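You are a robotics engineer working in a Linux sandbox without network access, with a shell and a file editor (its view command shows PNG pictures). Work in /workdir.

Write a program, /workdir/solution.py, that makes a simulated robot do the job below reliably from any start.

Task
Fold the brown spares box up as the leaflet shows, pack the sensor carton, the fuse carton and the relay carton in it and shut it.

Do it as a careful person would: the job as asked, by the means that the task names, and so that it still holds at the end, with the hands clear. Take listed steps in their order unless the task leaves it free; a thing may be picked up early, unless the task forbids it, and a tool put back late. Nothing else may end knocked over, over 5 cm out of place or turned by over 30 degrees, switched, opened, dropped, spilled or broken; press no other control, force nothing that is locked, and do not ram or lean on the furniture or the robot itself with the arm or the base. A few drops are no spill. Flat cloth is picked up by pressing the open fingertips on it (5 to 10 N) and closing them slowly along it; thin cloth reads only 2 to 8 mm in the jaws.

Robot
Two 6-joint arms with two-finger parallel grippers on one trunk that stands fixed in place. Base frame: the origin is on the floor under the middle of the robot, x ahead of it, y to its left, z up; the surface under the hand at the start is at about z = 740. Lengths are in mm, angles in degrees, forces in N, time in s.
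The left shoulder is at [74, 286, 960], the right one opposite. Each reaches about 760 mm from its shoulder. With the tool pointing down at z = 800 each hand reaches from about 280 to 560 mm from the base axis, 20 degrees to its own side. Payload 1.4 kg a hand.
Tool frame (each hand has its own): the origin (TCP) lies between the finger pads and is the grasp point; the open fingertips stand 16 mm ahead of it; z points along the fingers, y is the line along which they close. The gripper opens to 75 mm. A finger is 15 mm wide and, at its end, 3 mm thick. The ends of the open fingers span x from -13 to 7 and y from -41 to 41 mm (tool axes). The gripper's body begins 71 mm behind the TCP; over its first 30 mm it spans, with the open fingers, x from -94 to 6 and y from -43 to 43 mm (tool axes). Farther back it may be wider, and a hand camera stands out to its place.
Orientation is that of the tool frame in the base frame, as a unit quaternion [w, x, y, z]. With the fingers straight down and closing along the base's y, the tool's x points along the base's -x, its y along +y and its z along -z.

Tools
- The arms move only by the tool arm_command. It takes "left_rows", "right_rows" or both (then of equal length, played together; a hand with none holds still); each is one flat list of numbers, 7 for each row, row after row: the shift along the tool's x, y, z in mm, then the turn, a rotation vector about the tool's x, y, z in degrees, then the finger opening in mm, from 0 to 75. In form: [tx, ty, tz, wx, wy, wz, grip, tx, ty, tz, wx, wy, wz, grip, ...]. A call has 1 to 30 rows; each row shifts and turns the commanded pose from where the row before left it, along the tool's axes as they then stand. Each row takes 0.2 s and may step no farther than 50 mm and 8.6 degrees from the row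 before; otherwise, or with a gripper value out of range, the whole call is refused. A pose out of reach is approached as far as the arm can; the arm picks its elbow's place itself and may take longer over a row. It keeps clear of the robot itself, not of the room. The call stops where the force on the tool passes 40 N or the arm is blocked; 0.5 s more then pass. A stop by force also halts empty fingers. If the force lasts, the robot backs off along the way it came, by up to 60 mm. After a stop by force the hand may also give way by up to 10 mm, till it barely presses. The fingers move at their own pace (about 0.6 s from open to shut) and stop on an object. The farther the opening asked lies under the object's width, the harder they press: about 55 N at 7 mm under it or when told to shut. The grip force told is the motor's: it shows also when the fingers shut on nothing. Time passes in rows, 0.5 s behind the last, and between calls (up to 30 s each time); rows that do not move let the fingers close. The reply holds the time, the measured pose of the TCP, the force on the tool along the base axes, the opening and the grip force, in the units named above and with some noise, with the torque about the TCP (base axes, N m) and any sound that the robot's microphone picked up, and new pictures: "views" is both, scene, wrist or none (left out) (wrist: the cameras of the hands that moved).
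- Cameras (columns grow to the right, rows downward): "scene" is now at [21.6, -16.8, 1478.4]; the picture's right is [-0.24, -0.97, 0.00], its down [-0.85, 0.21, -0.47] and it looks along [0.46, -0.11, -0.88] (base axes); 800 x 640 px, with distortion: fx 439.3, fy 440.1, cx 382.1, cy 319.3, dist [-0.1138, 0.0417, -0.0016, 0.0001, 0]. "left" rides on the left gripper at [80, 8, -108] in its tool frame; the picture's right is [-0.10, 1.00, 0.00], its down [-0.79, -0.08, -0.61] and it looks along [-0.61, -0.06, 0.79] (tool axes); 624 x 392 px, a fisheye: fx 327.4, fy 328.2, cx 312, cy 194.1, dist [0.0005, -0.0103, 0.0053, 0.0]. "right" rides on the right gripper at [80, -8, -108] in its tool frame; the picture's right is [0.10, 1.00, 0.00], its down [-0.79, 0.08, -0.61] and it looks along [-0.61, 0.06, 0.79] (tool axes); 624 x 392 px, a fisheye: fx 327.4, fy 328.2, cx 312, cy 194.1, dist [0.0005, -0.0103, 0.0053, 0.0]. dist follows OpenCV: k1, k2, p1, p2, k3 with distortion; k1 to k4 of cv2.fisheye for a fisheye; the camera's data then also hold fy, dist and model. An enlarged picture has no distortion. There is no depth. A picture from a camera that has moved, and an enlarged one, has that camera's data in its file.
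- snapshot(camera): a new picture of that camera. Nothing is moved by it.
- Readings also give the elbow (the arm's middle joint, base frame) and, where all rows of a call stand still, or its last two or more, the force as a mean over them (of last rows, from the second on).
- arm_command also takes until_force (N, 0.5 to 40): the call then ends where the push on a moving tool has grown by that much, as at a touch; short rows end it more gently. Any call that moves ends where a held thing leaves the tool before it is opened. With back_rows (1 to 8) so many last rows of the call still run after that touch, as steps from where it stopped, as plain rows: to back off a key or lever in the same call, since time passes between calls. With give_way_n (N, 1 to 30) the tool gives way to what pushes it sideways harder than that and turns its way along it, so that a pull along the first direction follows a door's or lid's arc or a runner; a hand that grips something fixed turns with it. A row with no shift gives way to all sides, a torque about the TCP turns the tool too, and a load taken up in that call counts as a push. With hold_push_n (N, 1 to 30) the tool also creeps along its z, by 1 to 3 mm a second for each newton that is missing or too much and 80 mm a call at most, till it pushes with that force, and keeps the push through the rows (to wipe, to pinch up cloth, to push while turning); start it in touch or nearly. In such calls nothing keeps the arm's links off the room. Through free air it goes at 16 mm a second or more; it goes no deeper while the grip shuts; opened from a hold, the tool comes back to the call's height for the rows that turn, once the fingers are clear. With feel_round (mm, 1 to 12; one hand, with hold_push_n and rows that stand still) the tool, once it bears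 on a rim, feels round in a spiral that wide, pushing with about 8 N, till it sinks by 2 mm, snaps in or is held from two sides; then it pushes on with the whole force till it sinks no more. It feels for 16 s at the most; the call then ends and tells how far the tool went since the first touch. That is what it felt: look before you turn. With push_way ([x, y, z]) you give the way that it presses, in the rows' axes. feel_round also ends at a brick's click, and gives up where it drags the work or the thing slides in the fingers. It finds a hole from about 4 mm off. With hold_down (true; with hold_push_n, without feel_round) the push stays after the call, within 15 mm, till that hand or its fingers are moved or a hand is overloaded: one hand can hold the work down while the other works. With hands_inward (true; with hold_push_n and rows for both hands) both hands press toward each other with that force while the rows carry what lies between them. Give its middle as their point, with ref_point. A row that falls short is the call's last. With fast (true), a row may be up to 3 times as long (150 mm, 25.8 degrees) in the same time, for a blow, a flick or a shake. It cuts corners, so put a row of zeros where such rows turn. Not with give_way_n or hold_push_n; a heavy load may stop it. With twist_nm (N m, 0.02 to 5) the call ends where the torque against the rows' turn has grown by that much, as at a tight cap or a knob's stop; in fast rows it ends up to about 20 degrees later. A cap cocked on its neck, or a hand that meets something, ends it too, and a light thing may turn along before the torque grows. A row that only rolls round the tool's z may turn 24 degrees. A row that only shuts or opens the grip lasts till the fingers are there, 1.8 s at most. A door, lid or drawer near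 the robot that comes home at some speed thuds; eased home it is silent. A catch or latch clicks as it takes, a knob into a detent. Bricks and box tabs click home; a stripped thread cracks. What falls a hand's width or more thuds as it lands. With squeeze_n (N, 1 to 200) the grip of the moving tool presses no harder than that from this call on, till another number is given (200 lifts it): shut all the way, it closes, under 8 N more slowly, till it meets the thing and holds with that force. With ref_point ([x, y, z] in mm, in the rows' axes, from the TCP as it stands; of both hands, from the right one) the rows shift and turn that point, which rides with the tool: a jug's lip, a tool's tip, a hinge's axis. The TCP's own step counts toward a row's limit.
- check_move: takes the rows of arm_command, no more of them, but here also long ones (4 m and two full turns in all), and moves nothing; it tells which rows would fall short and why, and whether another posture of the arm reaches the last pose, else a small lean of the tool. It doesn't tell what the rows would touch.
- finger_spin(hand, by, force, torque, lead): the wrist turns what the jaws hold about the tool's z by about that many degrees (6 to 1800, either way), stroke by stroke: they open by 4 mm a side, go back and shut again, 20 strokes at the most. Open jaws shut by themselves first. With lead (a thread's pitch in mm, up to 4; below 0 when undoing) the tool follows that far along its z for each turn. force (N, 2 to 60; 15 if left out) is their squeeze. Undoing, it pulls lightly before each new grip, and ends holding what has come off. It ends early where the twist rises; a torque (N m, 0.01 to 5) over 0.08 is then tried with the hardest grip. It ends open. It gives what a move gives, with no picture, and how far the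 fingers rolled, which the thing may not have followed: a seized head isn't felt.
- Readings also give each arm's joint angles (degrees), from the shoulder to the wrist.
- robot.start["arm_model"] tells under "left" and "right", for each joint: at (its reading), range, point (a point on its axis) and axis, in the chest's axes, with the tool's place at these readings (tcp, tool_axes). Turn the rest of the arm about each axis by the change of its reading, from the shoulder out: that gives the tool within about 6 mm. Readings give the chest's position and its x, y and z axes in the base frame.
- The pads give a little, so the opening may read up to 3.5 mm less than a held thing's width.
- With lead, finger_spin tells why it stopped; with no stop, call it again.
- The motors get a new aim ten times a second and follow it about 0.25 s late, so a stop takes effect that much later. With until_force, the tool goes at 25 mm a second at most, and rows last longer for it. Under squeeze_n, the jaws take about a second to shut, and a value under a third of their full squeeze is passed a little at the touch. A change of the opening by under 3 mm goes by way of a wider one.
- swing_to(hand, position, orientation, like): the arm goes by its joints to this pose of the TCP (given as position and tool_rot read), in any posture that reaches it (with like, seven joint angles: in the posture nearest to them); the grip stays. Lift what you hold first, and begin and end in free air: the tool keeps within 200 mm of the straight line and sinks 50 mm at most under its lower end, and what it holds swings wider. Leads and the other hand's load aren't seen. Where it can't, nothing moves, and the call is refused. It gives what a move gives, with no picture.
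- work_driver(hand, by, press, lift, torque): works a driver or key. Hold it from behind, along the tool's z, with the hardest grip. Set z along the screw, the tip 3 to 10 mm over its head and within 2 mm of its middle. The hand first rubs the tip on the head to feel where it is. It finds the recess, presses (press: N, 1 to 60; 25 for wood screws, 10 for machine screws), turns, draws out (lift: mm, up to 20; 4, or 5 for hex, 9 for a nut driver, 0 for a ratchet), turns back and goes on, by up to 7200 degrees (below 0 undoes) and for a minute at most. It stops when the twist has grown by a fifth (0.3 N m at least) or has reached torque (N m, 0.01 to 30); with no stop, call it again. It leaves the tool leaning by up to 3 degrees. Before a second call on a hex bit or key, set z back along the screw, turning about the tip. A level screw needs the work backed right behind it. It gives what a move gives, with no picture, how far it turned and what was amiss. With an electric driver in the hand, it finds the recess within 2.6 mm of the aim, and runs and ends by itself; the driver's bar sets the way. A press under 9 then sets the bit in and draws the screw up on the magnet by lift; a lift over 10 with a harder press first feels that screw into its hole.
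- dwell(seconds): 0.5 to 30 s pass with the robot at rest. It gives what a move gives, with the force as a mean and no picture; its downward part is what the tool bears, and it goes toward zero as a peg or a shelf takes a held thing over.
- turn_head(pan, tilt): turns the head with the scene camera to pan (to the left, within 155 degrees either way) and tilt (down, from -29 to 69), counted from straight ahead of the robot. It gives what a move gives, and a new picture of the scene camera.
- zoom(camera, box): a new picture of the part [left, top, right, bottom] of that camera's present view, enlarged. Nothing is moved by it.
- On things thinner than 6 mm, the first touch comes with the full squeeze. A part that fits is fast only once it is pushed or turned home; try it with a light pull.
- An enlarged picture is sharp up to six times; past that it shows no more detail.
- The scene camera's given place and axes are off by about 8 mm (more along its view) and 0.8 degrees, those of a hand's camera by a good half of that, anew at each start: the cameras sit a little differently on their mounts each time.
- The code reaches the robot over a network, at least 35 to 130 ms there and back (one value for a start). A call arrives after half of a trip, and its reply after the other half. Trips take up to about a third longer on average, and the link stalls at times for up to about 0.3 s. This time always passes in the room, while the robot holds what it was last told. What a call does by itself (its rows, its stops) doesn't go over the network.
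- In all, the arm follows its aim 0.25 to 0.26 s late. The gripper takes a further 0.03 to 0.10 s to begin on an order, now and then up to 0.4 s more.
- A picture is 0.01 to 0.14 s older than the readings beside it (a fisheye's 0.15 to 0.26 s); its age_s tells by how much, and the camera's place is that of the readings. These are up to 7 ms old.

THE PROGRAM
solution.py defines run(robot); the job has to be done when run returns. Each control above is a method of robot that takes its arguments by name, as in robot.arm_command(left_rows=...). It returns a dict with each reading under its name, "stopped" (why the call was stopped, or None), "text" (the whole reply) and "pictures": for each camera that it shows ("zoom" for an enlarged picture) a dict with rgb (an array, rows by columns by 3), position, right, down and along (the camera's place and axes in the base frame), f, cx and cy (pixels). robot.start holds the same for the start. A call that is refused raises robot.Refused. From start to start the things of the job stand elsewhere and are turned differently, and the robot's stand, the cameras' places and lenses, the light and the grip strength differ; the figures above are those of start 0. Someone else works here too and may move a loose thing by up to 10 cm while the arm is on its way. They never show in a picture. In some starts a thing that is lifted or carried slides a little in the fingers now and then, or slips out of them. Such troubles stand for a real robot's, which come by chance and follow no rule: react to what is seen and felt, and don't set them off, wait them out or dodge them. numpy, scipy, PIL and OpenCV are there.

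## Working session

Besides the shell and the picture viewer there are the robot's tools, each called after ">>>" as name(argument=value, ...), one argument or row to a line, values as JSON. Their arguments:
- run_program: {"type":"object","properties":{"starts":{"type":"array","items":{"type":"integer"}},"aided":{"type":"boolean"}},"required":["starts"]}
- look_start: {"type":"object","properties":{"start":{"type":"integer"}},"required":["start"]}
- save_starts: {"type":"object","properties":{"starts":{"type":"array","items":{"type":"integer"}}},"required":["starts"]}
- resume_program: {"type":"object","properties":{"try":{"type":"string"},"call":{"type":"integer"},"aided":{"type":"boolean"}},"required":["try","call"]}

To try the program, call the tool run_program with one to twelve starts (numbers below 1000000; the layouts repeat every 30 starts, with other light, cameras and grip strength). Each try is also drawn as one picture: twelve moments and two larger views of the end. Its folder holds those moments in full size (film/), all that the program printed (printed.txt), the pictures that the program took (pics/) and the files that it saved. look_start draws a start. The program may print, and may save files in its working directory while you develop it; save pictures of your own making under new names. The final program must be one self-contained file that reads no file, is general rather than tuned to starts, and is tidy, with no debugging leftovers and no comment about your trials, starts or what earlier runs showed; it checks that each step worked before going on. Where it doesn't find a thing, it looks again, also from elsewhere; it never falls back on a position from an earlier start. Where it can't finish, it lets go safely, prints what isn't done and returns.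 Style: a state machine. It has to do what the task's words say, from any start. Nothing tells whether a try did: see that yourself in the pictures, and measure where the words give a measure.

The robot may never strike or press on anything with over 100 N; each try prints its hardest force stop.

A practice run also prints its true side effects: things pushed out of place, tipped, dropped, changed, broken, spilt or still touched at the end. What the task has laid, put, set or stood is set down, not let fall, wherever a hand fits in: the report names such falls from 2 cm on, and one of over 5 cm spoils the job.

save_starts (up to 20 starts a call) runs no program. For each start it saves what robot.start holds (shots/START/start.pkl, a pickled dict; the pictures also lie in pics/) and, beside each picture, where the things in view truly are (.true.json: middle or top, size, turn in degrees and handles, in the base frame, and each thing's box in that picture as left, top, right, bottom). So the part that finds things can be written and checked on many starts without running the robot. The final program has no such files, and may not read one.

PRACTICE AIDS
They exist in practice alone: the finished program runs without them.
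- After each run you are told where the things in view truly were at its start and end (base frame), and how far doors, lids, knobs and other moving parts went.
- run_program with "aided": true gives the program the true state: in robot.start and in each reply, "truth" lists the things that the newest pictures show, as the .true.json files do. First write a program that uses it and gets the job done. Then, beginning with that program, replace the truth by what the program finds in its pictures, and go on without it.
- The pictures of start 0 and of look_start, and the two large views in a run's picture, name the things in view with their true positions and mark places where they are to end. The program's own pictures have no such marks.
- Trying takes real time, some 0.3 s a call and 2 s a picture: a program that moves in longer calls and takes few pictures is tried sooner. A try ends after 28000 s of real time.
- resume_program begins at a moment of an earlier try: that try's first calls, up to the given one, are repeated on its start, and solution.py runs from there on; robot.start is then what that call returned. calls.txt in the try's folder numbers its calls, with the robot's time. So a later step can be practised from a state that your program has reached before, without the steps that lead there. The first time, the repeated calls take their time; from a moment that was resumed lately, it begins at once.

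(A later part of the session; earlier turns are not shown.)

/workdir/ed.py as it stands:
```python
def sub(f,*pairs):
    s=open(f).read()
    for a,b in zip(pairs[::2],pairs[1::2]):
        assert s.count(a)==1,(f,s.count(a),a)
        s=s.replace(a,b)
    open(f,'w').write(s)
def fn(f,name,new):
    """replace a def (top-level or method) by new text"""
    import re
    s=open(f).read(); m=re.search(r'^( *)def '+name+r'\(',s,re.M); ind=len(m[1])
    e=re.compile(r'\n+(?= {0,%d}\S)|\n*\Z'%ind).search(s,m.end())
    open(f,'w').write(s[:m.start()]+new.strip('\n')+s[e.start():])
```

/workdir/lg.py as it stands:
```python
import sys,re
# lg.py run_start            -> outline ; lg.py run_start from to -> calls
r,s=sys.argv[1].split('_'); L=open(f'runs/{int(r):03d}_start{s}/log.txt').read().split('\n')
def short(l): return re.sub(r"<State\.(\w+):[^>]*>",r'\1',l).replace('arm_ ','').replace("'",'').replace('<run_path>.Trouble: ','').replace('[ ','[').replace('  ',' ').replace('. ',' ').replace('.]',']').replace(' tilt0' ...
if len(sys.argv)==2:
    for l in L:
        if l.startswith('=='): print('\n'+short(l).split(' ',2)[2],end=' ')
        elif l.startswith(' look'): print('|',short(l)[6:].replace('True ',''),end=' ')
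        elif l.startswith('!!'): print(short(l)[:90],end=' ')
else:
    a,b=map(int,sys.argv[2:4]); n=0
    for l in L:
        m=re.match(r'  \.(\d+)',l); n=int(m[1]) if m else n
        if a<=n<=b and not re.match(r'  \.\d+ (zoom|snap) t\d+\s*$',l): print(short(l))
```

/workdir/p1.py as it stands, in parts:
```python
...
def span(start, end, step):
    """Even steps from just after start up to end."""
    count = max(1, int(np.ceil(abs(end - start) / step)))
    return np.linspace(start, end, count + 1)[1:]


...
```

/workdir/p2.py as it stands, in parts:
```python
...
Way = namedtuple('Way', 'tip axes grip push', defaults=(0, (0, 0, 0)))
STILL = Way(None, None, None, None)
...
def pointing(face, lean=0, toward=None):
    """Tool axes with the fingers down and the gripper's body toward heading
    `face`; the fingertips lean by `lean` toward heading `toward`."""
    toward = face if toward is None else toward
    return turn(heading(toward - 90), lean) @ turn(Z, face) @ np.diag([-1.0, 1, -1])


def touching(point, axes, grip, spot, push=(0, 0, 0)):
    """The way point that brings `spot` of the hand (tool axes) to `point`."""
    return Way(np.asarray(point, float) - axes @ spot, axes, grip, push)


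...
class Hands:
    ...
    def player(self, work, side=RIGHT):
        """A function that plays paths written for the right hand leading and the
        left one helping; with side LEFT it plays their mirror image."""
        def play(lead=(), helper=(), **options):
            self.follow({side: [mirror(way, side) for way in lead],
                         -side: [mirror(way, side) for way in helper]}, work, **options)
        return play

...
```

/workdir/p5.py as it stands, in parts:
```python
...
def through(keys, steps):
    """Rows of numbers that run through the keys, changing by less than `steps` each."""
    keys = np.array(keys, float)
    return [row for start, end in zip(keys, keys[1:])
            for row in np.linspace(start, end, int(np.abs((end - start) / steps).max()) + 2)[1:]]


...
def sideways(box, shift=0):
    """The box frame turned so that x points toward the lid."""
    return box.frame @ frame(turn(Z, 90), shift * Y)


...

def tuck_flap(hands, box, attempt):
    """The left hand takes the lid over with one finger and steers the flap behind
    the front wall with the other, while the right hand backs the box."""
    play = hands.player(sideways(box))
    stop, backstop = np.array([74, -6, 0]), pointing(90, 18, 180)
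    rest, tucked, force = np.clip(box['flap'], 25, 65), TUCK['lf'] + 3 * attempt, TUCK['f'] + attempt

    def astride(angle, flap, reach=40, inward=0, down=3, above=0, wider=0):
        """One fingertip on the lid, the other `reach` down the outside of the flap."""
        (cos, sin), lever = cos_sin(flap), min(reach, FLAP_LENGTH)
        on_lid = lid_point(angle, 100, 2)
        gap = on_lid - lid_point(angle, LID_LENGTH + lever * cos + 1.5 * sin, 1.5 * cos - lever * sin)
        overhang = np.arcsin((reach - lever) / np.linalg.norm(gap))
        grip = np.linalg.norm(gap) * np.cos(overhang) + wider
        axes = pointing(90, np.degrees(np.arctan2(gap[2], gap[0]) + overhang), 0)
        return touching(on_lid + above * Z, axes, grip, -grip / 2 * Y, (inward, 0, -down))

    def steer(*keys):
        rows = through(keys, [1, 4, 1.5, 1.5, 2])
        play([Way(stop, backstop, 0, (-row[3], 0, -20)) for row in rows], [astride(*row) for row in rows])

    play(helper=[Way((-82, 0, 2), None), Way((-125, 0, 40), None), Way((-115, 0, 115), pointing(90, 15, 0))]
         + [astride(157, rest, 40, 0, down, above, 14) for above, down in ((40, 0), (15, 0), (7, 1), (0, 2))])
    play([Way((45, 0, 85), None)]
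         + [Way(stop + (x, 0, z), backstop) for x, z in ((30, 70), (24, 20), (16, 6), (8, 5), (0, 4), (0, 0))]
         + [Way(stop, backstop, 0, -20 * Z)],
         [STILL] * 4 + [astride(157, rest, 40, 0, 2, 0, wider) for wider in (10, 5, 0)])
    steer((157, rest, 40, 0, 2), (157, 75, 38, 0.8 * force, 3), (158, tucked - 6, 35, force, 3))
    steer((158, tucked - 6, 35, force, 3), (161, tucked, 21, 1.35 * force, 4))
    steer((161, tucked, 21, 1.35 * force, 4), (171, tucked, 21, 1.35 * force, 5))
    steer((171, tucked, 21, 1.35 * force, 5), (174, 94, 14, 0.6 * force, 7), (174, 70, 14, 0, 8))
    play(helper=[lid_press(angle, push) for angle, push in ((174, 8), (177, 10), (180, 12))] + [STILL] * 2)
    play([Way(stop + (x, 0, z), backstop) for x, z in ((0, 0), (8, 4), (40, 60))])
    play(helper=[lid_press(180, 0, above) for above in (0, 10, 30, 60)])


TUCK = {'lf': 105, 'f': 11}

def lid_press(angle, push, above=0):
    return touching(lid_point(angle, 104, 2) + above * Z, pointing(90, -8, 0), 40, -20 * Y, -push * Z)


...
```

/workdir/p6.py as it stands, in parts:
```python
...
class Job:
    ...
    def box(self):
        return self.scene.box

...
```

```bash
cd /workdir && cat p6.py dev.py mk.sh
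```

```text
# -------------------------------------------------------- the state machine

class State(Enum):
    SURVEY = 'finding the blank and the cartons'
    CLEAR = 'making room for the work'
    PLACE = 'laying the blank in front of the robot'
    CALIBRATE = 'measuring the hands against the blank'
    CREASE_SIDES = 'creasing the sides'
    RAISE_SIDES = 'raising the sides'
    FOLD_EARS = 'folding the ears in'
    CREASE_FRONT = 'creasing the front wall'
    ROLL_FRONT = 'raising the front wall and rolling it over the ears'
    LOCK_FRONT = 'locking the tabs'
    CREASE_BACK = 'creasing the back wall'
    FOLD_WINGS = "folding the lid's wings"
    FOLD_FLAP = "folding the lid's flap"
    RAISE_BACK = 'raising the back wall and the lid'
    PACK = 'packing the cartons'
    SHUT = 'shutting the lid'
    DONE = 'done'


FLAP_SPOT, SHUTTING_SPOT = np.array([390, 110, -91]), np.array([390, -20, -90])
EDGE_GRIPS = ((70, 8, 15), (70, 8, 15), (0, 12, 17), (0, 12, 17), (70, 6, 17), (70, 10, 13))
LID_LOW = {'back': (0, 36)}
LID_FREE = {'back': (0, 96), 'lid': (-6, 99)}


def side_hinges(side):
    return {('side', side): (0, 111), **{('ear', side, end): (-81, 120) for end in (BACK, FRONT)}}


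class GiveUp(Exception):
    """A step has failed too often."""


class Job:
    """Each state's method returns the next state. It returns None after it has
    acted, so that the same state tests the result."""

    def __init__(self, robot):
        self.hands = Hands(robot)
        self.scene = Scene(robot, self.hands)
        self.state, self.tries = State.SURVEY, Counter()
        self.creased = set()
        self.pending = None

    @property
    def box(self):
        return self.scene.box

    def attempt(self, action, limit):
        """Count a try at an action; returns how many went before."""
        self.tries[action] += 1
        if self.tries[action] > limit:
            raise GiveUp
        return self.tries[action] - 1

    def expect(self, hinges=None, place=None, angles=None):
        """Note what the coming move should change, for the look that follows it."""
        box = self.box.changed(angles or {})
        box = box if place is None else box.moved(place)
        self.pending = hinges, (box if box != self.box else None)

    def is_at(self, place, distance, angle):
        offset = self.box.place - place
        return np.hypot(*offset[:2]) < distance and abs(wrap(offset[2])) < angle

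    def carry(self, move, goal):
        """Set the box elsewhere, with the hand that is not needed out of its way."""
        self.attempt(('carry', self.state), 5)
        self.expect({'back': (0, 96)}, goal)
        idle = RIGHT if move is carry_by_side else LEFT
        self.hands.player(ROBOT_FRAME, idle)([Way((300, 330, 200), pointing(90, 20, 180))])
        move(self.hands, self.box, goal)

    def survey(self):
        self.scene.survey(self.attempt('survey', 3))
        return State.CLEAR

    def clear(self):
        scene = self.scene
        if self.tries['clear']:
            scene.stand_back()
            view = scene.wide_view()
            scene.box = view.search_box(self.box)
            scene.find_cartons(CARTONS, view)
        names = [name for name, place in scene.cartons.items() if in_the_way(scene, carton_solid(name, place))]
        if not names:
            return State.PLACE
        self.attempt('clear', 12)
        name = min(names, key=lambda name: scene.cartons[name][0])
        move_carton(self.hands, scene, name, parking_place(scene, name), SOLID_HEIGHT)
        return None

    def place(self):
        goal, slack = self.scene.folding_spot, 1 + self.tries['slide'] / 10
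        if self.tries['slide'] and self.is_at(goal, 16 * slack, 5 * slack):
            return State.CALIBRATE
        self.attempt('slide', 10)
        self.expect()
        if not self.is_at(goal, 16, 5):
            self.expect(place=slide_blank(self.hands, self.scene, goal))
        return None

    def calibrate(self):
        before = self.box.place
        replies = view_blank(self.hands, self.box, self.attempt('calibrate', 4))
        self.scene.look()
        if not self.is_at(before, 4, 2):
            return State.PLACE
        return State.CREASE_SIDES if self.scene.calibrate(replies) == len(replies) else None

    def crease_sides(self):
        if len(self.creased) == 2:
            return State.RAISE_SIDES
        if not self.creased and not self.is_at(self.scene.folding_spot, 40, 14):
            return State.PLACE
        self.expect()
        if self.creased:
            self.attempt('crease from below', 4)
            side, = self.creased
            raised = crease_from_below(self.hands, self.scene, side)
        else:
            attempt = self.attempt('crease by edge', 10)
            side = RIGHT if attempt % 2 else LEFT
            raised = crease_by_edge(self.hands, self.scene, side, *EDGE_GRIPS[attempt % len(EDGE_GRIPS)])
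        if raised:
            self.creased.add(-side)
            self.box['side', -side] = 10
        else:
            self.creased.clear()
        return None

    def raise_sides(self):
        for side in SIDES:
            if self.box['side', side] < 78:
                self.attempt(('side', side), 4)
                self.expect(side_hinges(side), angles={
                    ('side', side): 90, ('ear', side, BACK): -35, ('ear', side, FRONT): -35})
                return raise_side(self.hands, self.box, side)
        return State.FOLD_EARS

    def fold_ears(self):
        for side in SIDES:
            ends = [end for end in (BACK, FRONT) if self.box['ear', side, end] < 68]
            if ends:
                self.expect(side_hinges(side), angles={('ear', side, end): 80 for end in ends})
                return fold_ears(self.hands, self.box, side, ends, self.attempt(('ears', side), 4))
        return State.CREASE_FRONT

    def crease_front(self):
        if self.box['front'] > 15:
            return State.ROLL_FRONT
        self.attempt('crease front', 3)
        goal = self.scene.folding_spot
        self.expect({'front': (0, 45), **side_hinges(RIGHT), **side_hinges(LEFT)}, goal, {'front': 24})
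        return crease_wall(self.hands, self.box, FRONT, 60, goal)

    def roll_front(self):
        if self.box['front'] > 80:
            self.box.update(ROLLED)
            return State.LOCK_FRONT
        if min(self.box['side', side] for side in SIDES) < 86 - self.tries['square']:
            self.expect({('side', side): (60, 111) for side in SIDES})
            return square_sides(self.hands, self.box, self.attempt('square', 6))
        self.attempt('roll', 4)
        goal = (max(355, self.scene.front + 80), self.scene.folding_spot[1], 0)
        self.expect(dict.fromkeys(('front', 'top', 'inner'), (0, 93)), goal, ROLLED)
        self.hands.clicks = 0
        return roll_front(self.hands, self.box, goal)

    def lock_front(self):
        if self.box['front'] < 80:
            return State.ROLL_FRONT
        if self.tries['seat'] and self.hands.clicks >= 2:
            return State.CREASE_BACK
        self.expect({'front': (0, 93)})
        return seat_tabs(self.hands, self.box, self.attempt('seat', 6))

    def crease_back(self):
        for side in SIDES:
            ear = ('ear', side, BACK)
            if self.box[ear] < 85 - self.tries[ear]:
                self.expect({ear: (0, 120), **LID_LOW})
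                return fold_ears(self.hands, self.box, side, [BACK], self.attempt(ear, 4))
        if self.box['back'] > 8:
            return State.FOLD_WINGS
        goal = self.scene.wing_spot
        self.expect(LID_LOW, goal, {'back': 14})
        return crease_wall(self.hands, self.box, BACK, 38 + 4 * self.attempt('crease back', 4), goal)

    def fold_wings(self):
        for side in SIDES:
            wing = ('wing', side)
            if self.box[wing] > 86 - self.tries['flatten', side]:
                continue
            if not self.is_at(self.scene.wing_spot, 40, 12):
                return self.carry(carry_by_side, self.scene.wing_spot)
            self.expect({wing: (0, 129), **LID_LOW}, angles={wing: 80})
            if self.box[wing] > 36:
                return flatten_wing(self.hands, self.box, side, self.attempt(('flatten', side), 4))
            self.attempt(wing, 4)
            return bend_lid_tab(self.hands.player(self.box.frame, side), 188, 10, 24, 1.0)
        return State.FOLD_FLAP

    def fold_flap(self):
        if not self.is_at(FLAP_SPOT, 35, 10):
            return self.carry(carry_by_side, FLAP_SPOT)
        if self.box['flap'] > 38:
            return State.RAISE_BACK
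        strength = 1.3 + 0.1 * self.attempt('flap', 4)
        self.expect({'flap': (0, 111), **LID_LOW}, angles={'flap': 50})
        work = sideways(self.box, LID_HINGE + LID_LENGTH - LID_HALF_WIDTH)
        return bend_lid_tab(self.hands.player(work), -15, 62, 5, strength)

    def raise_back(self):
        if self.box['back'] + self.box['lid'] > 40:
            return State.PACK
        self.attempt('raise lid', 3)
        self.expect(LID_FREE, angles={'back': 46, 'lid': 10})
        return raise_lid(self.hands, self.box)

    def pack(self):
        names = [name for name in SLOTS if not self.scene.is_packed(name)]
        if not names:
            return State.SHUT
        goal = np.array([385, self.scene.folding_spot[1], 0])
        if not self.is_at(goal, 45, 15):
            return self.carry(carry_by_side if len(names) == len(SLOTS) else carry_by_front, goal)
        name = names[0]
        self.attempt(('pack', name), 6)
        self.expect()
        self.scene.find_cartons([name])
        slot = apply(self.box.frame, (SLOTS[name], 0, 0))
        return move_carton(self.hands, self.scene, name, (*slot[:2], self.box['yaw']), WALL_TOP + 14)

    def shut(self):
        angle = self.box['back'] + self.box['lid']
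        if angle > 177:
            return State.DONE
        if angle > 165:
            self.attempt('press lid', 4)
            self.expect(LID_FREE)
            return press_lid_home(self.hands, self.box)
        if not self.is_at(SHUTTING_SPOT, 35, 10):
            return self.carry(carry_by_front, SHUTTING_SPOT)
        attempt = self.attempt('shut', 4)
        self.expect({**LID_FREE, 'flap': (10, 90)}, angles={'back': 90, 'lid': 90, 'flap': 90})
        lower_lid(self.hands, self.box)
        self.box.update(back=55, lid=45)
        tuck_flap(self.hands, self.box, attempt)
        return self.hands.wait(3)

    def step(self):
        """Look at what the last move has done, then let the present state act."""
        try:
            if self.pending:
                self.scene.look(*self.pending)
                self.pending = None
            self.state = getattr(self, self.state.name.lower())() or self.state
        except Trouble as trouble:
            print(f'Trouble while {self.state.value}: {trouble}')
            self.recover()
            self.attempt(('trouble', self.state), 6)

    def recover(self):
        for _ in range(3):
            try:
                return self.hands.let_go()
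            except Trouble as trouble:
                print(f'Trouble while letting go: {trouble}')
        raise GiveUp

    def run(self):
        try:
            while self.state is not State.DONE:
                self.step()
            print('The box is folded, packed and shut.')
        except GiveUp:
            states = list(State)
            print('Not done:', '; '.join(state.value for state in states[states.index(self.state):-1]))


def run(robot):
    Job(robot).run()


# ---- development harness (not part of the final program)
import pickle as _pk, os as _os, json as _js, traceback as _tb
np.set_printoptions(precision=1,suppress=True,linewidth=200)
_KEYS={'FW':'front','WT':'top','IW':'inner','BW':'back','L':'lid','LF':'flap'}
for _n,_s in(('R',1),('L',-1)): _KEYS.update({_n+'S':('side',_s),_n+'FE':('ear',_s,-1),_n+'BE':('ear',_s,1),_n+'LW':('wing',_s)})
_CFG=_js.load(open('/workdir/cfg.json'))
def _log(*a): print(*a,file=open('log.txt','a'))
class _Spy:
    def __init__(s,r): s.r=r; s.start=r.start; s.Refused=r.Refused; s.n=0; s.ang={}; s.said={}; s.place=None; s.t=r.start.get('t',0); s.cart={}; s.job=None; s.see(r.start)
    def see(s,r):
        for t in r.get('truth') or []:
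            n=t['name'].replace('brown spares box','').strip()
            if n=='': s.place=np.array([*t['centre'][:2],wrap(t['yaw']+90)]); s.tilt=t['tilt']
            elif 'now' in t: s.ang[''.join(w[0] for w in n.split()).upper()]=t['now']
            elif 'carton' in n: s.cart[n[0]]=[int(x) for x in(*t['centre'],wrap(t['yaw']+90,180),t['tilt'])]
    def news(s):
        o=[f'{k}={v:.0f}' for k,v in s.ang.items() if abs(v-s.said.get(k,0))>1.9]+[f'{k}{v}' for k,v in s.cart.items() if v!=s.said.get(k)]
        s.said.update({k:v for k,v in s.ang.items() if abs(v-s.said.get(k,0))>1.9}); s.said.update(s.cart)
        if s.place is not None and str((s.place,s.tilt))!=s.said.get('p'): s.said['p']=str((s.place,s.tilt)); o.append(f'box{s.place.astype(int)} tilt{s.tilt}')
        return ' '.join(o)
    def __getattr__(s,name):
        def call(**k):
            if name=='arm_command' and s.job and s.job.state.name in _CFG.get('watch',{}) and 'views' not in k: k['views']=_CFG['watch'][s.job.state.name]
            s.n+=1; r=getattr(s.r,name)(**k); s.t=r.get('t',s.t); s.see(r); o=''
            if name=='arm_command' and s.job:
                B=np.linalg.inv(s.job.box.frame)
                for a in s.job.hands.arms.values():
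                    if a.name+'_rows' in k:
                        p=a.true_pose(r)[:3,3]; o+=f" {a.name[0]}{apply(B,p).round().astype(int)} e{(B[:3,:3]@(p-a.way.tip)).round().astype(int)} F{(B[:3,:3]@r[a.name+'_force']).round().astype(int)} g{r[a.name+'_grip_width']:.0f}/{r[a.name+'_gripper_force']:.0f}"
                o+=''.join(' !'+l[:200] for l in r['text'].split('\n') if l and not l.startswith(('t:','left_','right_','chest','head','stops so','left joints','right joints')))
            _log(f'  .{s.n} {name[:4]} t{s.t:.0f}',' '.join(o.split()),s.news()); return r
        return call
def run(robot):
    spy=_Spy(robot)
    if robot.start.get('t',1)>0:
        spy.n,start,d=_pk.load(open(_CFG['resume'],'rb')); spy.start=start; job=Job(spy)
        job.state=State[d['state']]; job.tries=Counter({(k[0],State[k[1][6:]]) if isinstance(k,tuple) and str(k[1]).startswith('State.') else k:v for k,v in d['tries'].items()})
        vars(job).update(d['job']); job.pending=d['pending'] and (d['pending'][0],d['pending'][1] and Box(d['pending'][1]))
        vars(job.hands).update(d['hands']); vars(job.scene).update(d['scene']); job.scene.box=Box(d['box'])
        for k,v in d['views'].items(): setattr(job.scene,k,View(*v))
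        for k,a in job.hands.arms.items(): vars(a).update(d['arms'][k]); a.way=Way(*a.way)
        exec(_CFG.get('patch',''))
    else: job=Job(spy)
    spy.job=job; step=job.step; measure=job.scene.measure; attempt=job.attempt; cal=job.scene.calibrate; recover=job.recover
    def _measure(guesses,hinges):
        ok=measure(guesses,hinges); b=job.box
        _log(' look',ok,f'{job.scene.view.agreement(b):.2f}',b.place.round(),'' if spy.place is None else (b.place-spy.place).round(),*[f'{k}={b[v]:.0f}/{spy.ang.get(k,-1):.0f}' for k,v in _KEYS.items() if v in (hinges or {})])
        _pk.dump(([dict(g) for g in guesses],hinges,job.scene.view.camera,dict(b),spy.ang,spy.place),open(f'look_{spy.n:03d}.pkl','wb')); return ok
    def _attempt(a,l): _log('==',job.state.name,a,job.tries[a],f't{spy.t:.0f} ck{spy.ck}'); return attempt(a,l)
    def _cal(r):
        m=cal(r); _log(' cal',m,*[(a.joint_error,a.base_error) for a in job.hands.arms.values()]); return m
    def _recover(): _log('!! TROUBLE',_tb.format_exc().strip().split('\n')[-1][:250]); return recover()
    def _step():
        sc=job.scene; spy.ck=spy.n
        if sc.overview and _CFG.get('ck',1):
            d=dict(state=job.state.name,tries={(k[0],str(k[1])) if isinstance(k,tuple) and isinstance(k[1],State) else k:v for k,v in job.tries.items()},
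              job={k:v for k,v in vars(job).items() if k not in('hands','scene','state','tries','pending') and not callable(v)},pending=job.pending and (job.pending[0],job.pending[1] and dict(job.pending[1])),
              hands={k:({a:b for a,b in v.items() if a!='pictures'} if k=='reply' else v) for k,v in vars(job.hands).items() if k not in('robot','arms')},box=dict(sc.box),
              scene={k:v for k,v in vars(sc).items() if k not in('robot','hands','box','overview','view') and not callable(v)},views={k:({**getattr(sc,k).lens,'rgb':np.uint8(getattr(sc,k).lens['rgb'])},getattr(sc,k).camera) for k in('overview','view')},
              arms={k:{**vars(a),'way':tuple(a.way)} for k,a in job.hands.arms.items()})
            st={**spy.start,'pictures':{k:v for k,v in spy.start['pictures'].items() if k!='scene'}}
            if not _os.path.exists(f'ck_{spy.n}.pkl'): _pk.dump((spy.n,st,d),open(f'ck_{spy.n}.pkl','wb'))
        if job.state.name in _CFG.get('stop',[]) or spy.t>_CFG.get('tmax',1e9): raise GiveUp
        step()
    job.step=_step; job.scene.measure=_measure; job.attempt=_attempt; job.scene.calibrate=_cal; job.recover=_recover
    job.run()
    print(job.state.name,f't{spy.t:.0f}',{str(k).replace("'",''):v for k,v in job.tries.items() if v>1})
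#!/bin/sh
# ./mk.sh -> final solution.py ; ./mk.sh dev -> with harness
cd /workdir; python - "$1" <<'PY'
import sys
s='\n\n\n'.join(open(f'p{i}.py').read().strip('\n') for i in range(1,7))+'\n'
open('final.py','w').write(s)
open('solution.py','w').write(s+(open('dev.py').read() if sys.argv[1]=='dev' else ''))
PY
```

```bash
cd /workdir && echo '{"stop":[],"tmax":725,"resume":"/workdir/runs/071_start32/ck_218.pkl","watch":{"SHUT":"both"},"ck":0}' > cfg.json && ./mk.sh dev && python lg.py 71_32 216 240
```

```text
 .216 t655 l[-293 -60 201] e[0 -1 1] F[-1 4 1] g0/45 
 .217 t661 r[-2 -69 18] e[-2 -1 0] F[-2 1 5] g9/41 BW=43 RBE=88 s[360, 67, 755, -1, 0] f[366, 6, 753, -2, 0] r[364, -53, 756, 0, 0] box[365  5 -1]
 .218 t667 r[-43 10 192] e[0 4 -16] F[1 1 -3] g32/0 s[435, -14, 755, -87, 0] f[374, -23, 753, -88, 0] r[316, -24, 756, -86, 0] box[374 -22 -87]
 .219 t671 r[285 -10 198] e[0 -1 0] F[0 -6 -1] g0/42 l[-125 -15 199] e[-1 1 1] F[-1 -5 -3] g0/44 
 look True 0.92 [390 -24 -87] [16 -2 -0] BW=43/43
== SHUT shut 0 t671 ck218
 .221 t678 r[-1 230 108] e[-1 1 2] F[-1 1 3] g0/43 l[5 -84 -2] e[5 -4 -2] F[1 -4 14] g0/44 BW=35 LF=61 s[435, -2, 755, -86, 0] f[374, -12, 753, -88, 0] r[316, -15, 756, -86, 0] box[374 -12 -86]
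 .222 t685 r[3 16 96] e[3 -1 28] F[-4 -3 1] g0/42 LBE=90 BW=91 L=41 LF=47 RBE=90 r[315, -14, 756, -86, 0] box[373 -12 -87]
 .223 t689 r[2 11 70] e[2 -6 2] F[0 0 5] g0/43 L=57 s[435, -3, 755, -86, 0] box[374 -12 -87]
 .224 t693 l[2 -54 78] e[2 -3 1] F[-1 0 4] g59/0 L=68 s[434, -3, 755, -86, 0] f[373, -13, 753, -88, 0] r[315, -15, 756, -86, 0] box[373 -13 -86]
 .225 t697 r[14 80 -2] e[2 0 -2] F[2 2 20] g0/43 
 .226 t701 r[15 77 -1] e[3 -3 -1] F[4 13 18] g0/42 l[6 -35 65] e[6 5 -2] F[-5 -3 2] g35/4 BW=86 L=82 LF=68 s[433, -18, 755, -86, 0] f[373, -28, 753, -87, 0] r[314, -30, 756, -85, 0] box[372 -30 -86]
 .227 t704 l[5 -36 66] e[5 6 16] F[-4 -6 8] g35/3 
 .228 t705 r[15 80 -2] e[3 0 -2] F[0 2 19] g0/42 l[3 -48 54] e[3 -2 5] F[1 2 3] g43/0 BW=89 LF=52 s[434, -18, 755, -86, 0] f[373, -28, 753, -88, 0] r[315, -30, 756, -86, 0] box[373 -30 -86]
 .229 t708 l[4 -50 47] e[4 2 2] F[0 -1 14] g40/0 BW=87 L=92 LF=1 box[373 -29 -86]
 .230 t710 r[10 118 59] e[-2 -2 -1] F[0 -1 -1] g0/43 LF=-4
 .231 t712 l[-3 -50 101] e[-3 2 -3] F[0 0 -2] g40/0 BW=83 L=71 LF=17 box[373 -29 -87]
 .232 dwel t715 
 .233 t717 r[26 146 109] e[-1 -1 -1] F[-4 -1 0] g0/43 l[13 -160 107] e[1 -6 -3] F[-5 1 -1] g0/44 LBE=87 BW=51 L=53 RBE=88 s[434, -20, 755, -87, 0] f[373, -30, 753, -88, 0] r[314, -31, 756, -86, 0] box[372 -31 -87]
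 look False 0.57 [390 -24 -87] [18 7 -0] BW=55/51 L=45/53
 .235 t722 r[168 311 202] e[2 -2 2] F[-4 0 1] g75/0 l[132 -374 201] e[0 1 1] F[-2 1 0] g75/0 
 look False 0.57 [390 -24 -87] [18 7 -0] BW=55/51 L=45/53
!! TROUBLE the box does not look as it should
 .238 t726 r[164 313 222] e[-1 0 2] F[-2 -1 3] g75/0 l[132 -377 221] e[0 -1 1] F[-4 0 2] g75/0 
== SHUT (trouble, SHUT) 0 t726 ck232
 .239 t729 r[31 144 107] e[4 -2 -3] F[5 0 -1] g0/45 l[13 -160 110] e[1 -5 0] F[3 -2 0] g0/44 
 look False 0.57 [390 -24 -87] [18 7 -0] BW=55/51 L=45/53
```

>>> resume_program(
  try="071_start32",
  call=218,
  aided=true,
)

```text
start 32: the program ran to its end; ended at 736 s after 20 calls; force stops 0; side effects: none; picture: runs/072_start32/film.png
truly, at the start (base frame, mm): brown spares box middle [403.0, -2.0, 741.0], turned 2.0 degrees; sensor carton middle [341.0, 378.0, 752.0], turned -14.0 degrees; brown spares box inside top [403.0, 0.0, 743.0], turned 2.0 degrees; fuse carton middle [317.0, -222.0, 750.0], turned 34.0 degrees; relay carton middle [570.0, -187.0, 753.0], turned -65.0 degrees; brown spares box inner wall middle [407.0, -137.0, 741.0], turned to 0.0 degrees (shut 90.0, open 0.0); brown spares box wall top middle [407.0, -115.0, 741.0], turned to -0.0 degrees (shut 90.0, open 0.0); brown spares box front wall middle [406.0, -93.0, 741.0], turned to -0.0 degrees (shut 90.0, open 0.0); brown spares box left front ear middle [286.0, -97.0, 741.0], turned to 0.0 degrees (shut 90.0, open 0.0); brown spares box left back ear middle [280.0, 84.0, 741.0], turned to 0.0 degrees (shut 90.0, open 0.0); brown spares box left lid wing middle [287.0, 173.0, 741.0], turned to 0.0 degrees (shut 90.0, open 0.0); brown spares box back wall middle [400.0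, 89.0, 741.0], turned to -0.0 degrees (shut 90.0, open 0.0); brown spares box lid middle [398.0, 174.0, 741.0], turned to 0.0 degrees (shut 90.0, open 0.0); brown spares box left side middle [283.0, -6.0, 741.0], turned to 0.0 degrees (shut 90.0, open 0.0); brown spares box right front ear middle [526.0, -90.0, 741.0], turned to 0.0 degrees (shut 90.0, open 0.0); brown spares box lid flap middle [395.0, 255.0, 741.0], turned to 0.0 degrees (shut 90.0, open 0.0)
truly, at the end (base frame, mm): brown spares box middle [375.0, -16.0, 741.0], turned -178.0 degrees; sensor carton middle [437.0, -22.0, 755.0], turned -179.0 degrees; brown spares box inside top [375.0, -18.0, 743.0], turned -178.0 degrees; fuse carton middle [376.0, -28.0, 753.0], turned 0.0 degrees; relay carton middle [317.0, -26.0, 756.0], turned -178.0 degrees; brown spares box wall top middle [373.0, 53.0, 780.0], turned to 87.0 degrees (shut 90.0, open 0.0); brown spares box inner wall middle [373.0, 49.0, 761.0], turned to 91.9 degrees (shut 90.0, open 0.0); brown spares box front wall middle [373.0, 56.0, 761.0], turned to 89.2 degrees (shut 90.0, open 0.0); brown spares box lid flap middle [378.0, -122.0, 909.0], turned to 38.9 degrees (shut 90.0, open 0.0); brown spares box lid middle [378.0, -124.0, 831.0], turned to 47.4 degrees (shut 90.0, open 0.0); brown spares box right side middle [274.0, -19.0, 761.0], turned to 91.6 degrees (shut 90.0, open 0.0); brown spares box right lid wing middle [283.0, -113.0, 835.0], turned to 100.4 degrees (shut 90.0, open 0.0); brown spares box left side middle [476.0, -13.0, 761.0], turned to 91.1 degrees (shut 90.0, open 0.0); brown spares box left lid wing middle [472.0, -108.0, 835.0], turned to 99.9 degrees (shut 90.0, open 0.0); brown spares box right back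 ear middle [298.0, -87.0, 760.0], turned to 86.9 degrees (shut 90.0, open 0.0); brown spares box back wall middle [377.0, -103.0, 753.0], turned to 37.1 degrees (shut 90.0, open 0.0)
truly, parts that move: brown spares box inner wall turns from 90 (shut) to 0 (open) degrees: 0 at the start, 0 to 109.4 on the way, 91.9 at the end; brown spares box wall top turns from 90 (shut) to 0 (open) degrees: -0 at the start, -0 to 98.7 on the way, 87 at the end; brown spares box front wall turns from 90 (shut) to 0 (open) degrees: -0 at the start, -0.1 to 91.3 on the way, 89.2 at the end; brown spares box left front ear turns from 90 (shut) to 0 (open) degrees: 0 at the start, -75.8 to 160.6 on the way, 89.5 at the end; brown spares box left back ear turns from 90 (shut) to 0 (open) degrees: 0 at the start, -75.7 to 156.7 on the way, 86.7 at the end; brown spares box left lid wing turns from 90 (shut) to 0 (open) degrees: 0 at the start, 0 to 172 on the way, 99.9 at the end; brown spares box back wall turns from 90 (shut) to 0 (open) degrees: -0 at the start, -0.6 to 90.7 on the way, 37.1 at the end; brown spares box lid turns from 90 (shut) to 0 (open) degrees: 0 at the start, -0.6 to 88.5 on the way, 47.4 at the end
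Trouble while shutting the lid: stopped in row 6 (left hand): the held thing left the tool; the commanded pose is now the measured one
Not done: shutting the lid
SHUT t736 {'clear': 2, 'slide': 2, '(wing, 1)': 2, '(wing, -1)': 2, '(carry, <State.SHUT: shutting the lid>)': 2}
```

```bash
cd /workdir && python lg.py 72_32 216 260; ls runs/072_start32/pics | tail -50; cat mont.py
```

```text
 .219 t671 r[285 -10 198] e[1 -1 0] F[-2 -6 -2] g0/43 l[-125 -15 199] e[-1 1 1] F[-2 -5 -1] g0/44 WT=90 IW=89 FW=89 LFE=90 RFE=90 LS=91 RS=92 LBE=87 RBE=88 BW=43 L=4 LF=47 RLW=100 LLW=100 s[435, -14, 755, -87, 0] f[374, -23, 753, 
 look True 0.98 [390 -24 -87] [16 -2 -0] BW=43/43
== SHUT shut 0 t671 ck218
 .221 t678 r[0 230 108] e[0 1 2] F[0 0 3] g0/42 l[4 -84 -2] e[4 -4 -2] F[-1 -2 14] g0/44 BW=35 LF=60 s[435, -2, 755, -86, 0] f[374, -12, 753, -88, 0] r[316, -14, 756, -86, 0] box[373 -11 -86]
 .222 t684 r[4 20 96] e[4 3 28] F[-4 -1 2] g0/42 l[4 -84 -2] e[4 -4 -2] F[0 -4 14] g0/44 LBE=90 RBE=90 BW=91 L=38 LF=47 s[435, -2, 755, -87, 0] r[315, -14, 756, -86, 0] box[373 -11 -87]
 .223 t689 r[3 12 71] e[3 -5 3] F[0 0 5] g0/43 l[4 -84 -2] e[4 -4 -2] F[-1 -4 15] g0/44 L=56 box[373 -12 -87]
 .224 t692 r[5 13 65] e[5 -4 -3] F[0 0 3] g0/43 l[3 -57 76] e[3 -2 2] F[0 0 3] g72/0 L=63 s[435, -3, 755, -87, 0] f[374, -13, 753, -88, 0]
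 .225 t696 r[5 72 -2] e[-1 -2 -2] F[1 3 21] g0/43 l[1 -46 82] e[1 2 6] F[6 -5 3] g59/7 BW=86 LF=64 s[435, -1, 755, -87, 0] f[375, -10, 753, -88, 0] r[316, -11, 756, -86, 0] box[374 -9 -87]
 .226 t700 r[5 70 -1] e[-1 -4 -1] F[0 10 21] g0/43 l[1 -13 79] e[1 26 11] F[-4 3 -1] g44/1 BW=82 L=59 LF=49 s[437, -3, 755, -88, 0] f[376, -12, 753, -89, 0] r[317, -12, 756, -87, 0] box[375 -11 -88]
 .227 t703 r[6 69 -1] e[0 -5 -1] F[0 12 20] g0/43 l[2 8 90] e[2 48 22] F[5 -4 2] g36/1 BW=77 L=52
 .228 t706 r[6 69 -1] e[0 -5 -1] F[1 12 18] g0/43 l[0 0 76] e[0 43 27] F[-2 1 6] g37/2 L=62 LF=45
 .229 t709 r[5 73 -2] e[-1 -1 -2] F[-2 2 19] g0/42 l[-3 -2 75] e[-3 46 28] F[4 -1 10] g43/13 BW=74 LF=43 s[440, -2, 755, -89, 0] f[378, -9, 753, 89, 0] r[320, -8, 756, -89, 0] box[378 -8 -89]
 .230 t711 r[5 73 -2] e[-1 -1 -2] F[-3 2 19] g0/42 l[-5 20 76] e[-5 72 32] F[2 3 18] g40/8 LBE=96 RBE=94 BW=28 L=87 LF=49 s[441, 18, 755, -87, 0] f[380, 10, 753, -89, 0] r[321, 9, 756, -87, 0] box[379 11 -88]
 .231 t713 r[3 110 58] e[-3 -4 -2] F[1 0 -2] g0/43 l[-5 21 75] e[-5 73 30] F[1 3 18] g40/7 LF=52 s[441, 19, 755, -87, 0] r[321, 10, 756, -87, 0] box[379 12 -88]
 .232 t715 l[1 -41 97] e[1 11 -7] F[0 1 1] g43/0 !stopped in row 6 (left hand): the held thing left the tool; the commanded pose is now the measured one LBE=87 RBE=87 BW=40 L=55 s[433, 99, 755, -88, 0] f[371, 91, 753, -89, 0] r[31
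!! TROUBLE stopped in row 6 (left hand): the held thing left the tool; the commanded pose is now the measured one
 .233 t717 r[10 122 99] e[4 -4 -11] F[1 0 -2] g20/0 l[-2 -32 128] e[-3 4 -9] F[4 -5 -2] g60/0 L=49 LF=49 f[372, 91, 753, -89, 0]
== SHUT (trouble, SHUT) 0 t717 ck218
 .234 t719 r[29 165 210] e[0 -3 -11] F[1 -1 -2] g0/44 l[7 -156 209] e[-6 -2 -11] F[-5 1 1] g0/45 LF=39 s[433, 119, 755, -87, 0] f[372, 110, 753, -88, 0] r[313, 110, 756, -86, 0] box[371 122 -86]
 look True 0.97 [388 122 -86] [16 -0 -0] BW=39/38 L=48/49 LF=40/39
== SHUT (carry, SHUT) 1 t719 ck233
 .236 t724 l[45 -179 186] e[-2 3 -14] F[-4 -1 2] g0/44 
 .237 t731 r[3 -73 17] e[3 -5 -1] F[0 2 7] g10/45 IW=92 BW=38 s[434, 116, 757, -88, 2] f[373, 109, 755, -89, 2] r[314, 110, 758, -87, 2] box[372 122 -87] tilt2
 .238 t736 r[5 69 176] e[3 -5 -32] F[0 -1 -3] g32/0 WT=87 s[437, -22, 755, -89, 0] f[376, -28, 753, -90, 0] r[317, -26, 756, -88, 0] box[375 -16 -88]

274_scene.json
274_scene.png
275_left.json
275_left.png
275_right.json
275_right.png
275_scene.json
275_scene.png
276_left.json
276_left.png
276_right.json
276_right.png
276_scene.json
276_scene.png
277_left.json
277_left.png
277_right.json
277_right.png
277_scene.json
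277_scene.png
278_left.json
278_left.png
278_scene.json
278_scene.png
279_left.json
279_left.png
279_right.json
279_right.png
279_scene.json
279_scene.png
280_left.json
280_left.png
280_right.json
280_right.png
280_scene.json
280_scene.png
281_zoom.json
281_zoom.png
282_left.json
282_left.png
282_scene.json
282_scene.png
283_right.json
283_right.png
283_scene.json
283_scene.png
284_right.json
284_right.png
284_scene.json
284_scene.png
import sys,glob
from PIL import Image,ImageDraw
# mont.py out cols width files...
out,cols,w=sys.argv[1],int(sys.argv[2]),int(sys.argv[3]); fs=sys.argv[4:]
ims=[Image.open(f).convert('RGB') for f in fs]; ims=[i.resize((w,int(i.height*w/i.width)),Image.LANCZOS) for i in ims]
rows=[ims[i:i+cols] for i in range(0,len(ims),cols)]; H=[max(i.height for i in r) for r in rows]
M=Image.new('RGB',(w*cols,sum(H))); d=ImageDraw.Draw(M)
for k,i in enumerate(ims):
    x,y=w*(k%cols),sum(H[:k//cols]); M.paste(i,(x,y)); d.text((x+3,y+3),fs[k].replace('runs/','').replace('/pics','')[:-4],fill=(255,255,0))
M.save('pics/'+out+'.png')
```

```bash
cd /workdir && ls runs/072_start32/pics/ | grep png | tail -42 | tr '\n' ' '; R=runs/072_start32/pics; python mont.py a 3 624 $R/270_left.png $R/271_left.png $R/272_left.png $R/273_left.png $R/274_left.png $R/275_left.png; sed -n 1,400p e7_066.py | grep -n "def " 
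```

```text
269_left.png 269_right.png 269_scene.png 270_left.png 270_right.png 270_scene.png 271_left.png 271_right.png 271_scene.png 272_left.png 272_right.png 272_scene.png 273_left.png 273_right.png 273_scene.png 274_left.png 274_right.png 274_scene.png 275_left.png 275_right.png 275_scene.png 276_left.png 276_right.png 276_scene.png 277_left.png 277_right.png 277_scene.png 278_left.png 278_scene.png 279_left.png 279_right.png 279_scene.png 280_left.png 280_right.png 280_scene.png 281_zoom.png 282_left.png 282_scene.png 283_right.png 283_scene.png 284_right.png 284_scene.png 1:def look(b,tag='look'):
3:def cs(a): return np.cos(np.radians(a)),np.sin(np.radians(a))
4:def need(ok,why):
7:def drag(b):
23:def crease1(b,s=-1):
26:    def A(P,F=None): return at(P,R,g,(0,-g/2,0),F)
27:    def w(a,N=N,r=237):
36:def crease2(b,s=1):
39:    def w(a,r):
43:def press(P,R,f,top=60):
45:def unpress(P,R,top=60):
47:def side(b,s):
49:    def w(a,r,N,T):
57:def side_r(b): side(b,1)
58:def side_l(b): side(b,-1)
59:def ears(b,s,which=((1,85,150),(-1,225,150)),a0=-60):
64:        def w(a,z=None):
70:def move(T,w):
72:def crease_wall(b,e,top,s=1):
75:    def w(a): return move(about(np.array([0,71.5*e,1.5]),[-e,0,0],a),(Q,R,0,[0,0,-min(a/4,5)*(e>0)]))
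80:def crease_f(b): crease_wall(b,-1,60)
81:def square(b):
84:def roll(b,s=1):
86:    def A(y,z,g,F=(0,0)): return at([X,y,z],R,g,(0,-g/2,0),[0,*F])
87:    def up(a,F=3):
90:    def path(*K):
100:def seat(b):
104:def crease_b(b): crease_wall(b,1,38)
105:def tuck(b,s,Y,PX,pitch,k=1):
107:    def R(l): return rot('x',np.interp(l,[-25,30],[pitch,5]))@ori(90,l,180)
108:    def path(*K):
114:    def J(z,g,l=-3,F=(0,0)): return at([48,Y,z],R(l),g,(0,g/2,0),[F[0],0,F[1]])
119:    def K(g): return J(3,g,np.interp(g,[26,34,42,52,68,75],[-7,-18,-23,-21,-5,-3]),(np.interp(g,[28,40,55,72],[-2,-7,-7,-2]),-28))
124:def wing_r(b): tuck(b,1,188,10,24); need(b.ang.get('RLW',0)>75,'wing')
125:def wing_l(b): tuck(b,-1,188,10,24); need(b.ang.get('LLW',0)>75,'wing')
126:def turn(b):
130:def sideways(b,y=0): b.keep=(b.Bc,b.BR); b.Bc=b.B(0,y,0); b.BR=b.BR@rot('z',90)
131:def flap(b): sideways(b,242.7-97); tuck(b,1,-15,62,5,1.3); need(b.ang.get('LF',0)>40,'flap')
132:def lidpt(a,s,d=0,bw=None):
135:def lift(b):
137:    def w(a): return (lidpt(a,np.interp(a,[20,70],[120,105]),3),ori(90,np.interp(a,[30,120],[62,20]),180),0,[0,0,0] if a<14 else [-2.5*cs(a)[1],0,2.5*cs(a)[0]])
143:def shove(b):
147:def shut(b):
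149:    def w(a,off=0):
155:def guide(b):
157:    def G(a,lf,F=(0,0),up=0,wide=0,r=21):
165:    def Dn(a,F,up=0): return at(lidpt(a,104,2)+[0,0,up],ori(90,-8,0),40,(0,-20,0),[0,0,-F])
169:def again(b): ears(b,1,((1,85,156),),30); ears(b,-1,((1,85,156),),30)
170:def ears_r(b): ears(b,1)
171:def ears_l(b): ears(b,-1)
172:def run(robot): ROBOT[0]=robot; stages(robot,[drag,crease1,crease2,side_r,side_l,ears_r,ears_l,crease_f,square,roll,seat,again,crease_b,wing_r,wing_l,turn,flap,lift,shove,shut,guide])
```

View /workdir/pics/a.png

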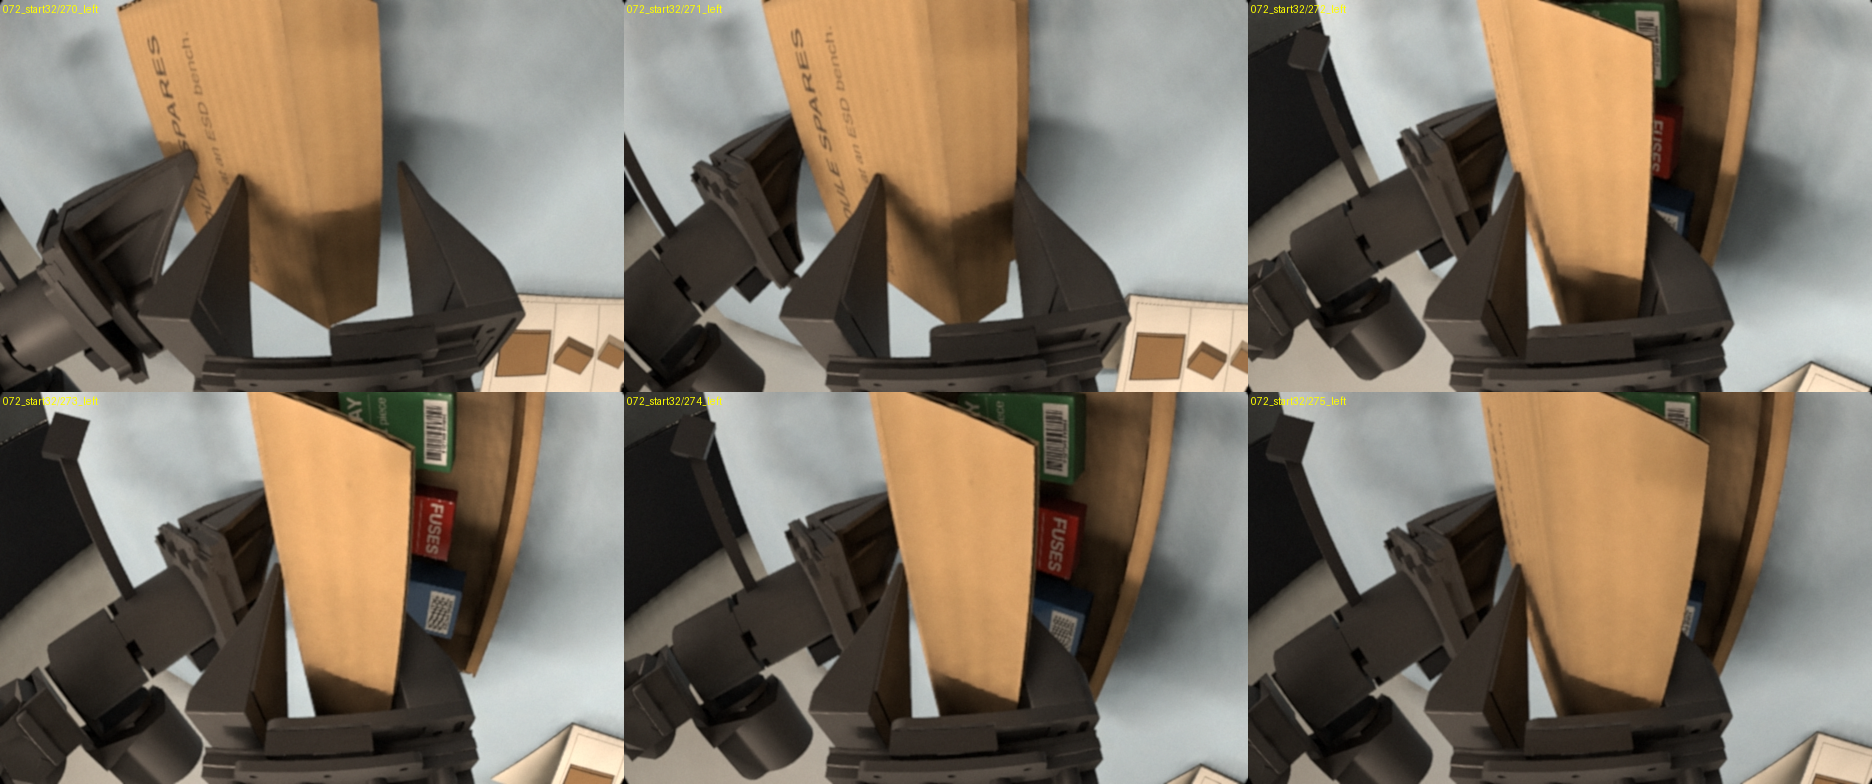

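```bash
cd /workdir && cat > /tmp/e.py <<'EOF'
from ed import *
fn('p5.py','tuck_flap','''def tuck_flap(hands, box, attempt):
    """The left hand takes the lid over with one finger and bends the flap in with the
    other, while the right hand backs the box. Closing the jaws then lowers the lid."""
    play = hands.player(sideways(box))
    stop, backstop = np.array([74, -6, 0]), pointing(90, 18, 180)
    force, z = TUCK['f'] + attempt, TUCK['z']

    def astride(x, z, grip=75, inward=0, down=0, lean=TUCK['l']):
        """The outer fingertip at (x, z)."""
        return touching((x + TUCK['du'], 0, z), pointing(90, lean, 0), grip, grip / 2 * Y, (inward, 0, -down))

    def steer(*keys):
        rows = through(keys, [3, 3, 3.5, 1.5, 2])
        play([Way(stop, backstop, 0, (-row[3], 0, -20)) for row in rows], [astride(*row) for row in rows])

    play(helper=[Way((-82, 0, 2), None), Way((-125, 0, 40), None), astride(-135, 115), astride(-95, 115)]
         + [astride(-95, height, down=2) for height in span(95, z + 3, 6)])
    play([Way((45, 0, 85), None)]
         + [Way(stop + (x, 0, z), backstop) for x, z in ((30, 70), (24, 20), (16, 6), (8, 5), (0, 4), (0, 0))]
         + [Way(stop, backstop, 0, -20 * Z)])
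    steer((-95, z + 3, 75, 0, 2), (-82, z + 1, 75, 0, 2), (-68, z, 75, force / 2, 3))
    steer((-68, z, 75, force / 2, 3), (-55, z, 75, force, 4))
    steer((-55, z, 75, force, 4), (-56, z, 55, force + 2, 7))
    steer((-56, z, 55, force + 2, 7), (-58, z, 30, force + 2, 7))
    steer((-58, z, 30, force + 2, 7), (-66, z, 40, 0, 6))
    play(helper=[lid_press(angle, push) for angle, push in ((174, 8), (177, 10), (180, 12))] + [STILL] * 2)
    play([Way(stop + (x, 0, z), backstop) for x, z in ((0, 0), (8, 4), (40, 60))])
    play(helper=[lid_press(180, 0, above) for above in (0, 10, 30, 60)])
''')
import re
s=open('p5.py').read()
s=re.sub(r"TUCK = \{.*\}\n","",s)
s=s.replace("def lid_press(","TUCK = {'f': 12, 'z': 49, 'l': 9, 'du': 0}\n\n\ndef lid_press(",1)
s=re.sub(r"\n{4,}","\n\n\n",s)
open('p5.py','w').write(s)
EOF
PYTHONPATH=. python /tmp/e.py; grep -n "TUCK" p5.py; sed -i 's/"tmax":725/"tmax":700/' cfg.json; ./mk.sh dev; cat ed.py
```

```text
353:    force, z = TUCK['f'] + attempt, TUCK['z']
355:    def astride(x, z, grip=75, inward=0, down=0, lean=TUCK['l']):
357:        return touching((x + TUCK['du'], 0, z), pointing(90, lean, 0), grip, grip / 2 * Y, (inward, 0, -down))
378:TUCK = {'f': 12, 'z': 49, 'l': 9, 'du': 0}
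def sub(f,*pairs):
    s=open(f).read()
    for a,b in zip(pairs[::2],pairs[1::2]):
        assert s.count(a)==1,(f,s.count(a),a)
        s=s.replace(a,b)
    open(f,'w').write(s)
def fn(f,name,new):
    """replace a def (top-level or method) by new text"""
    import re
    s=open(f).read(); m=re.search(r'^( *)def '+name+r'\(',s,re.M); ind=len(m[1])
    e=re.compile(r'\n+(?= {0,%d}\S)|\n*\Z'%ind).search(s,m.end())
    open(f,'w').write(s[:m.start()]+new.strip('\n')+s[e.start():])
```

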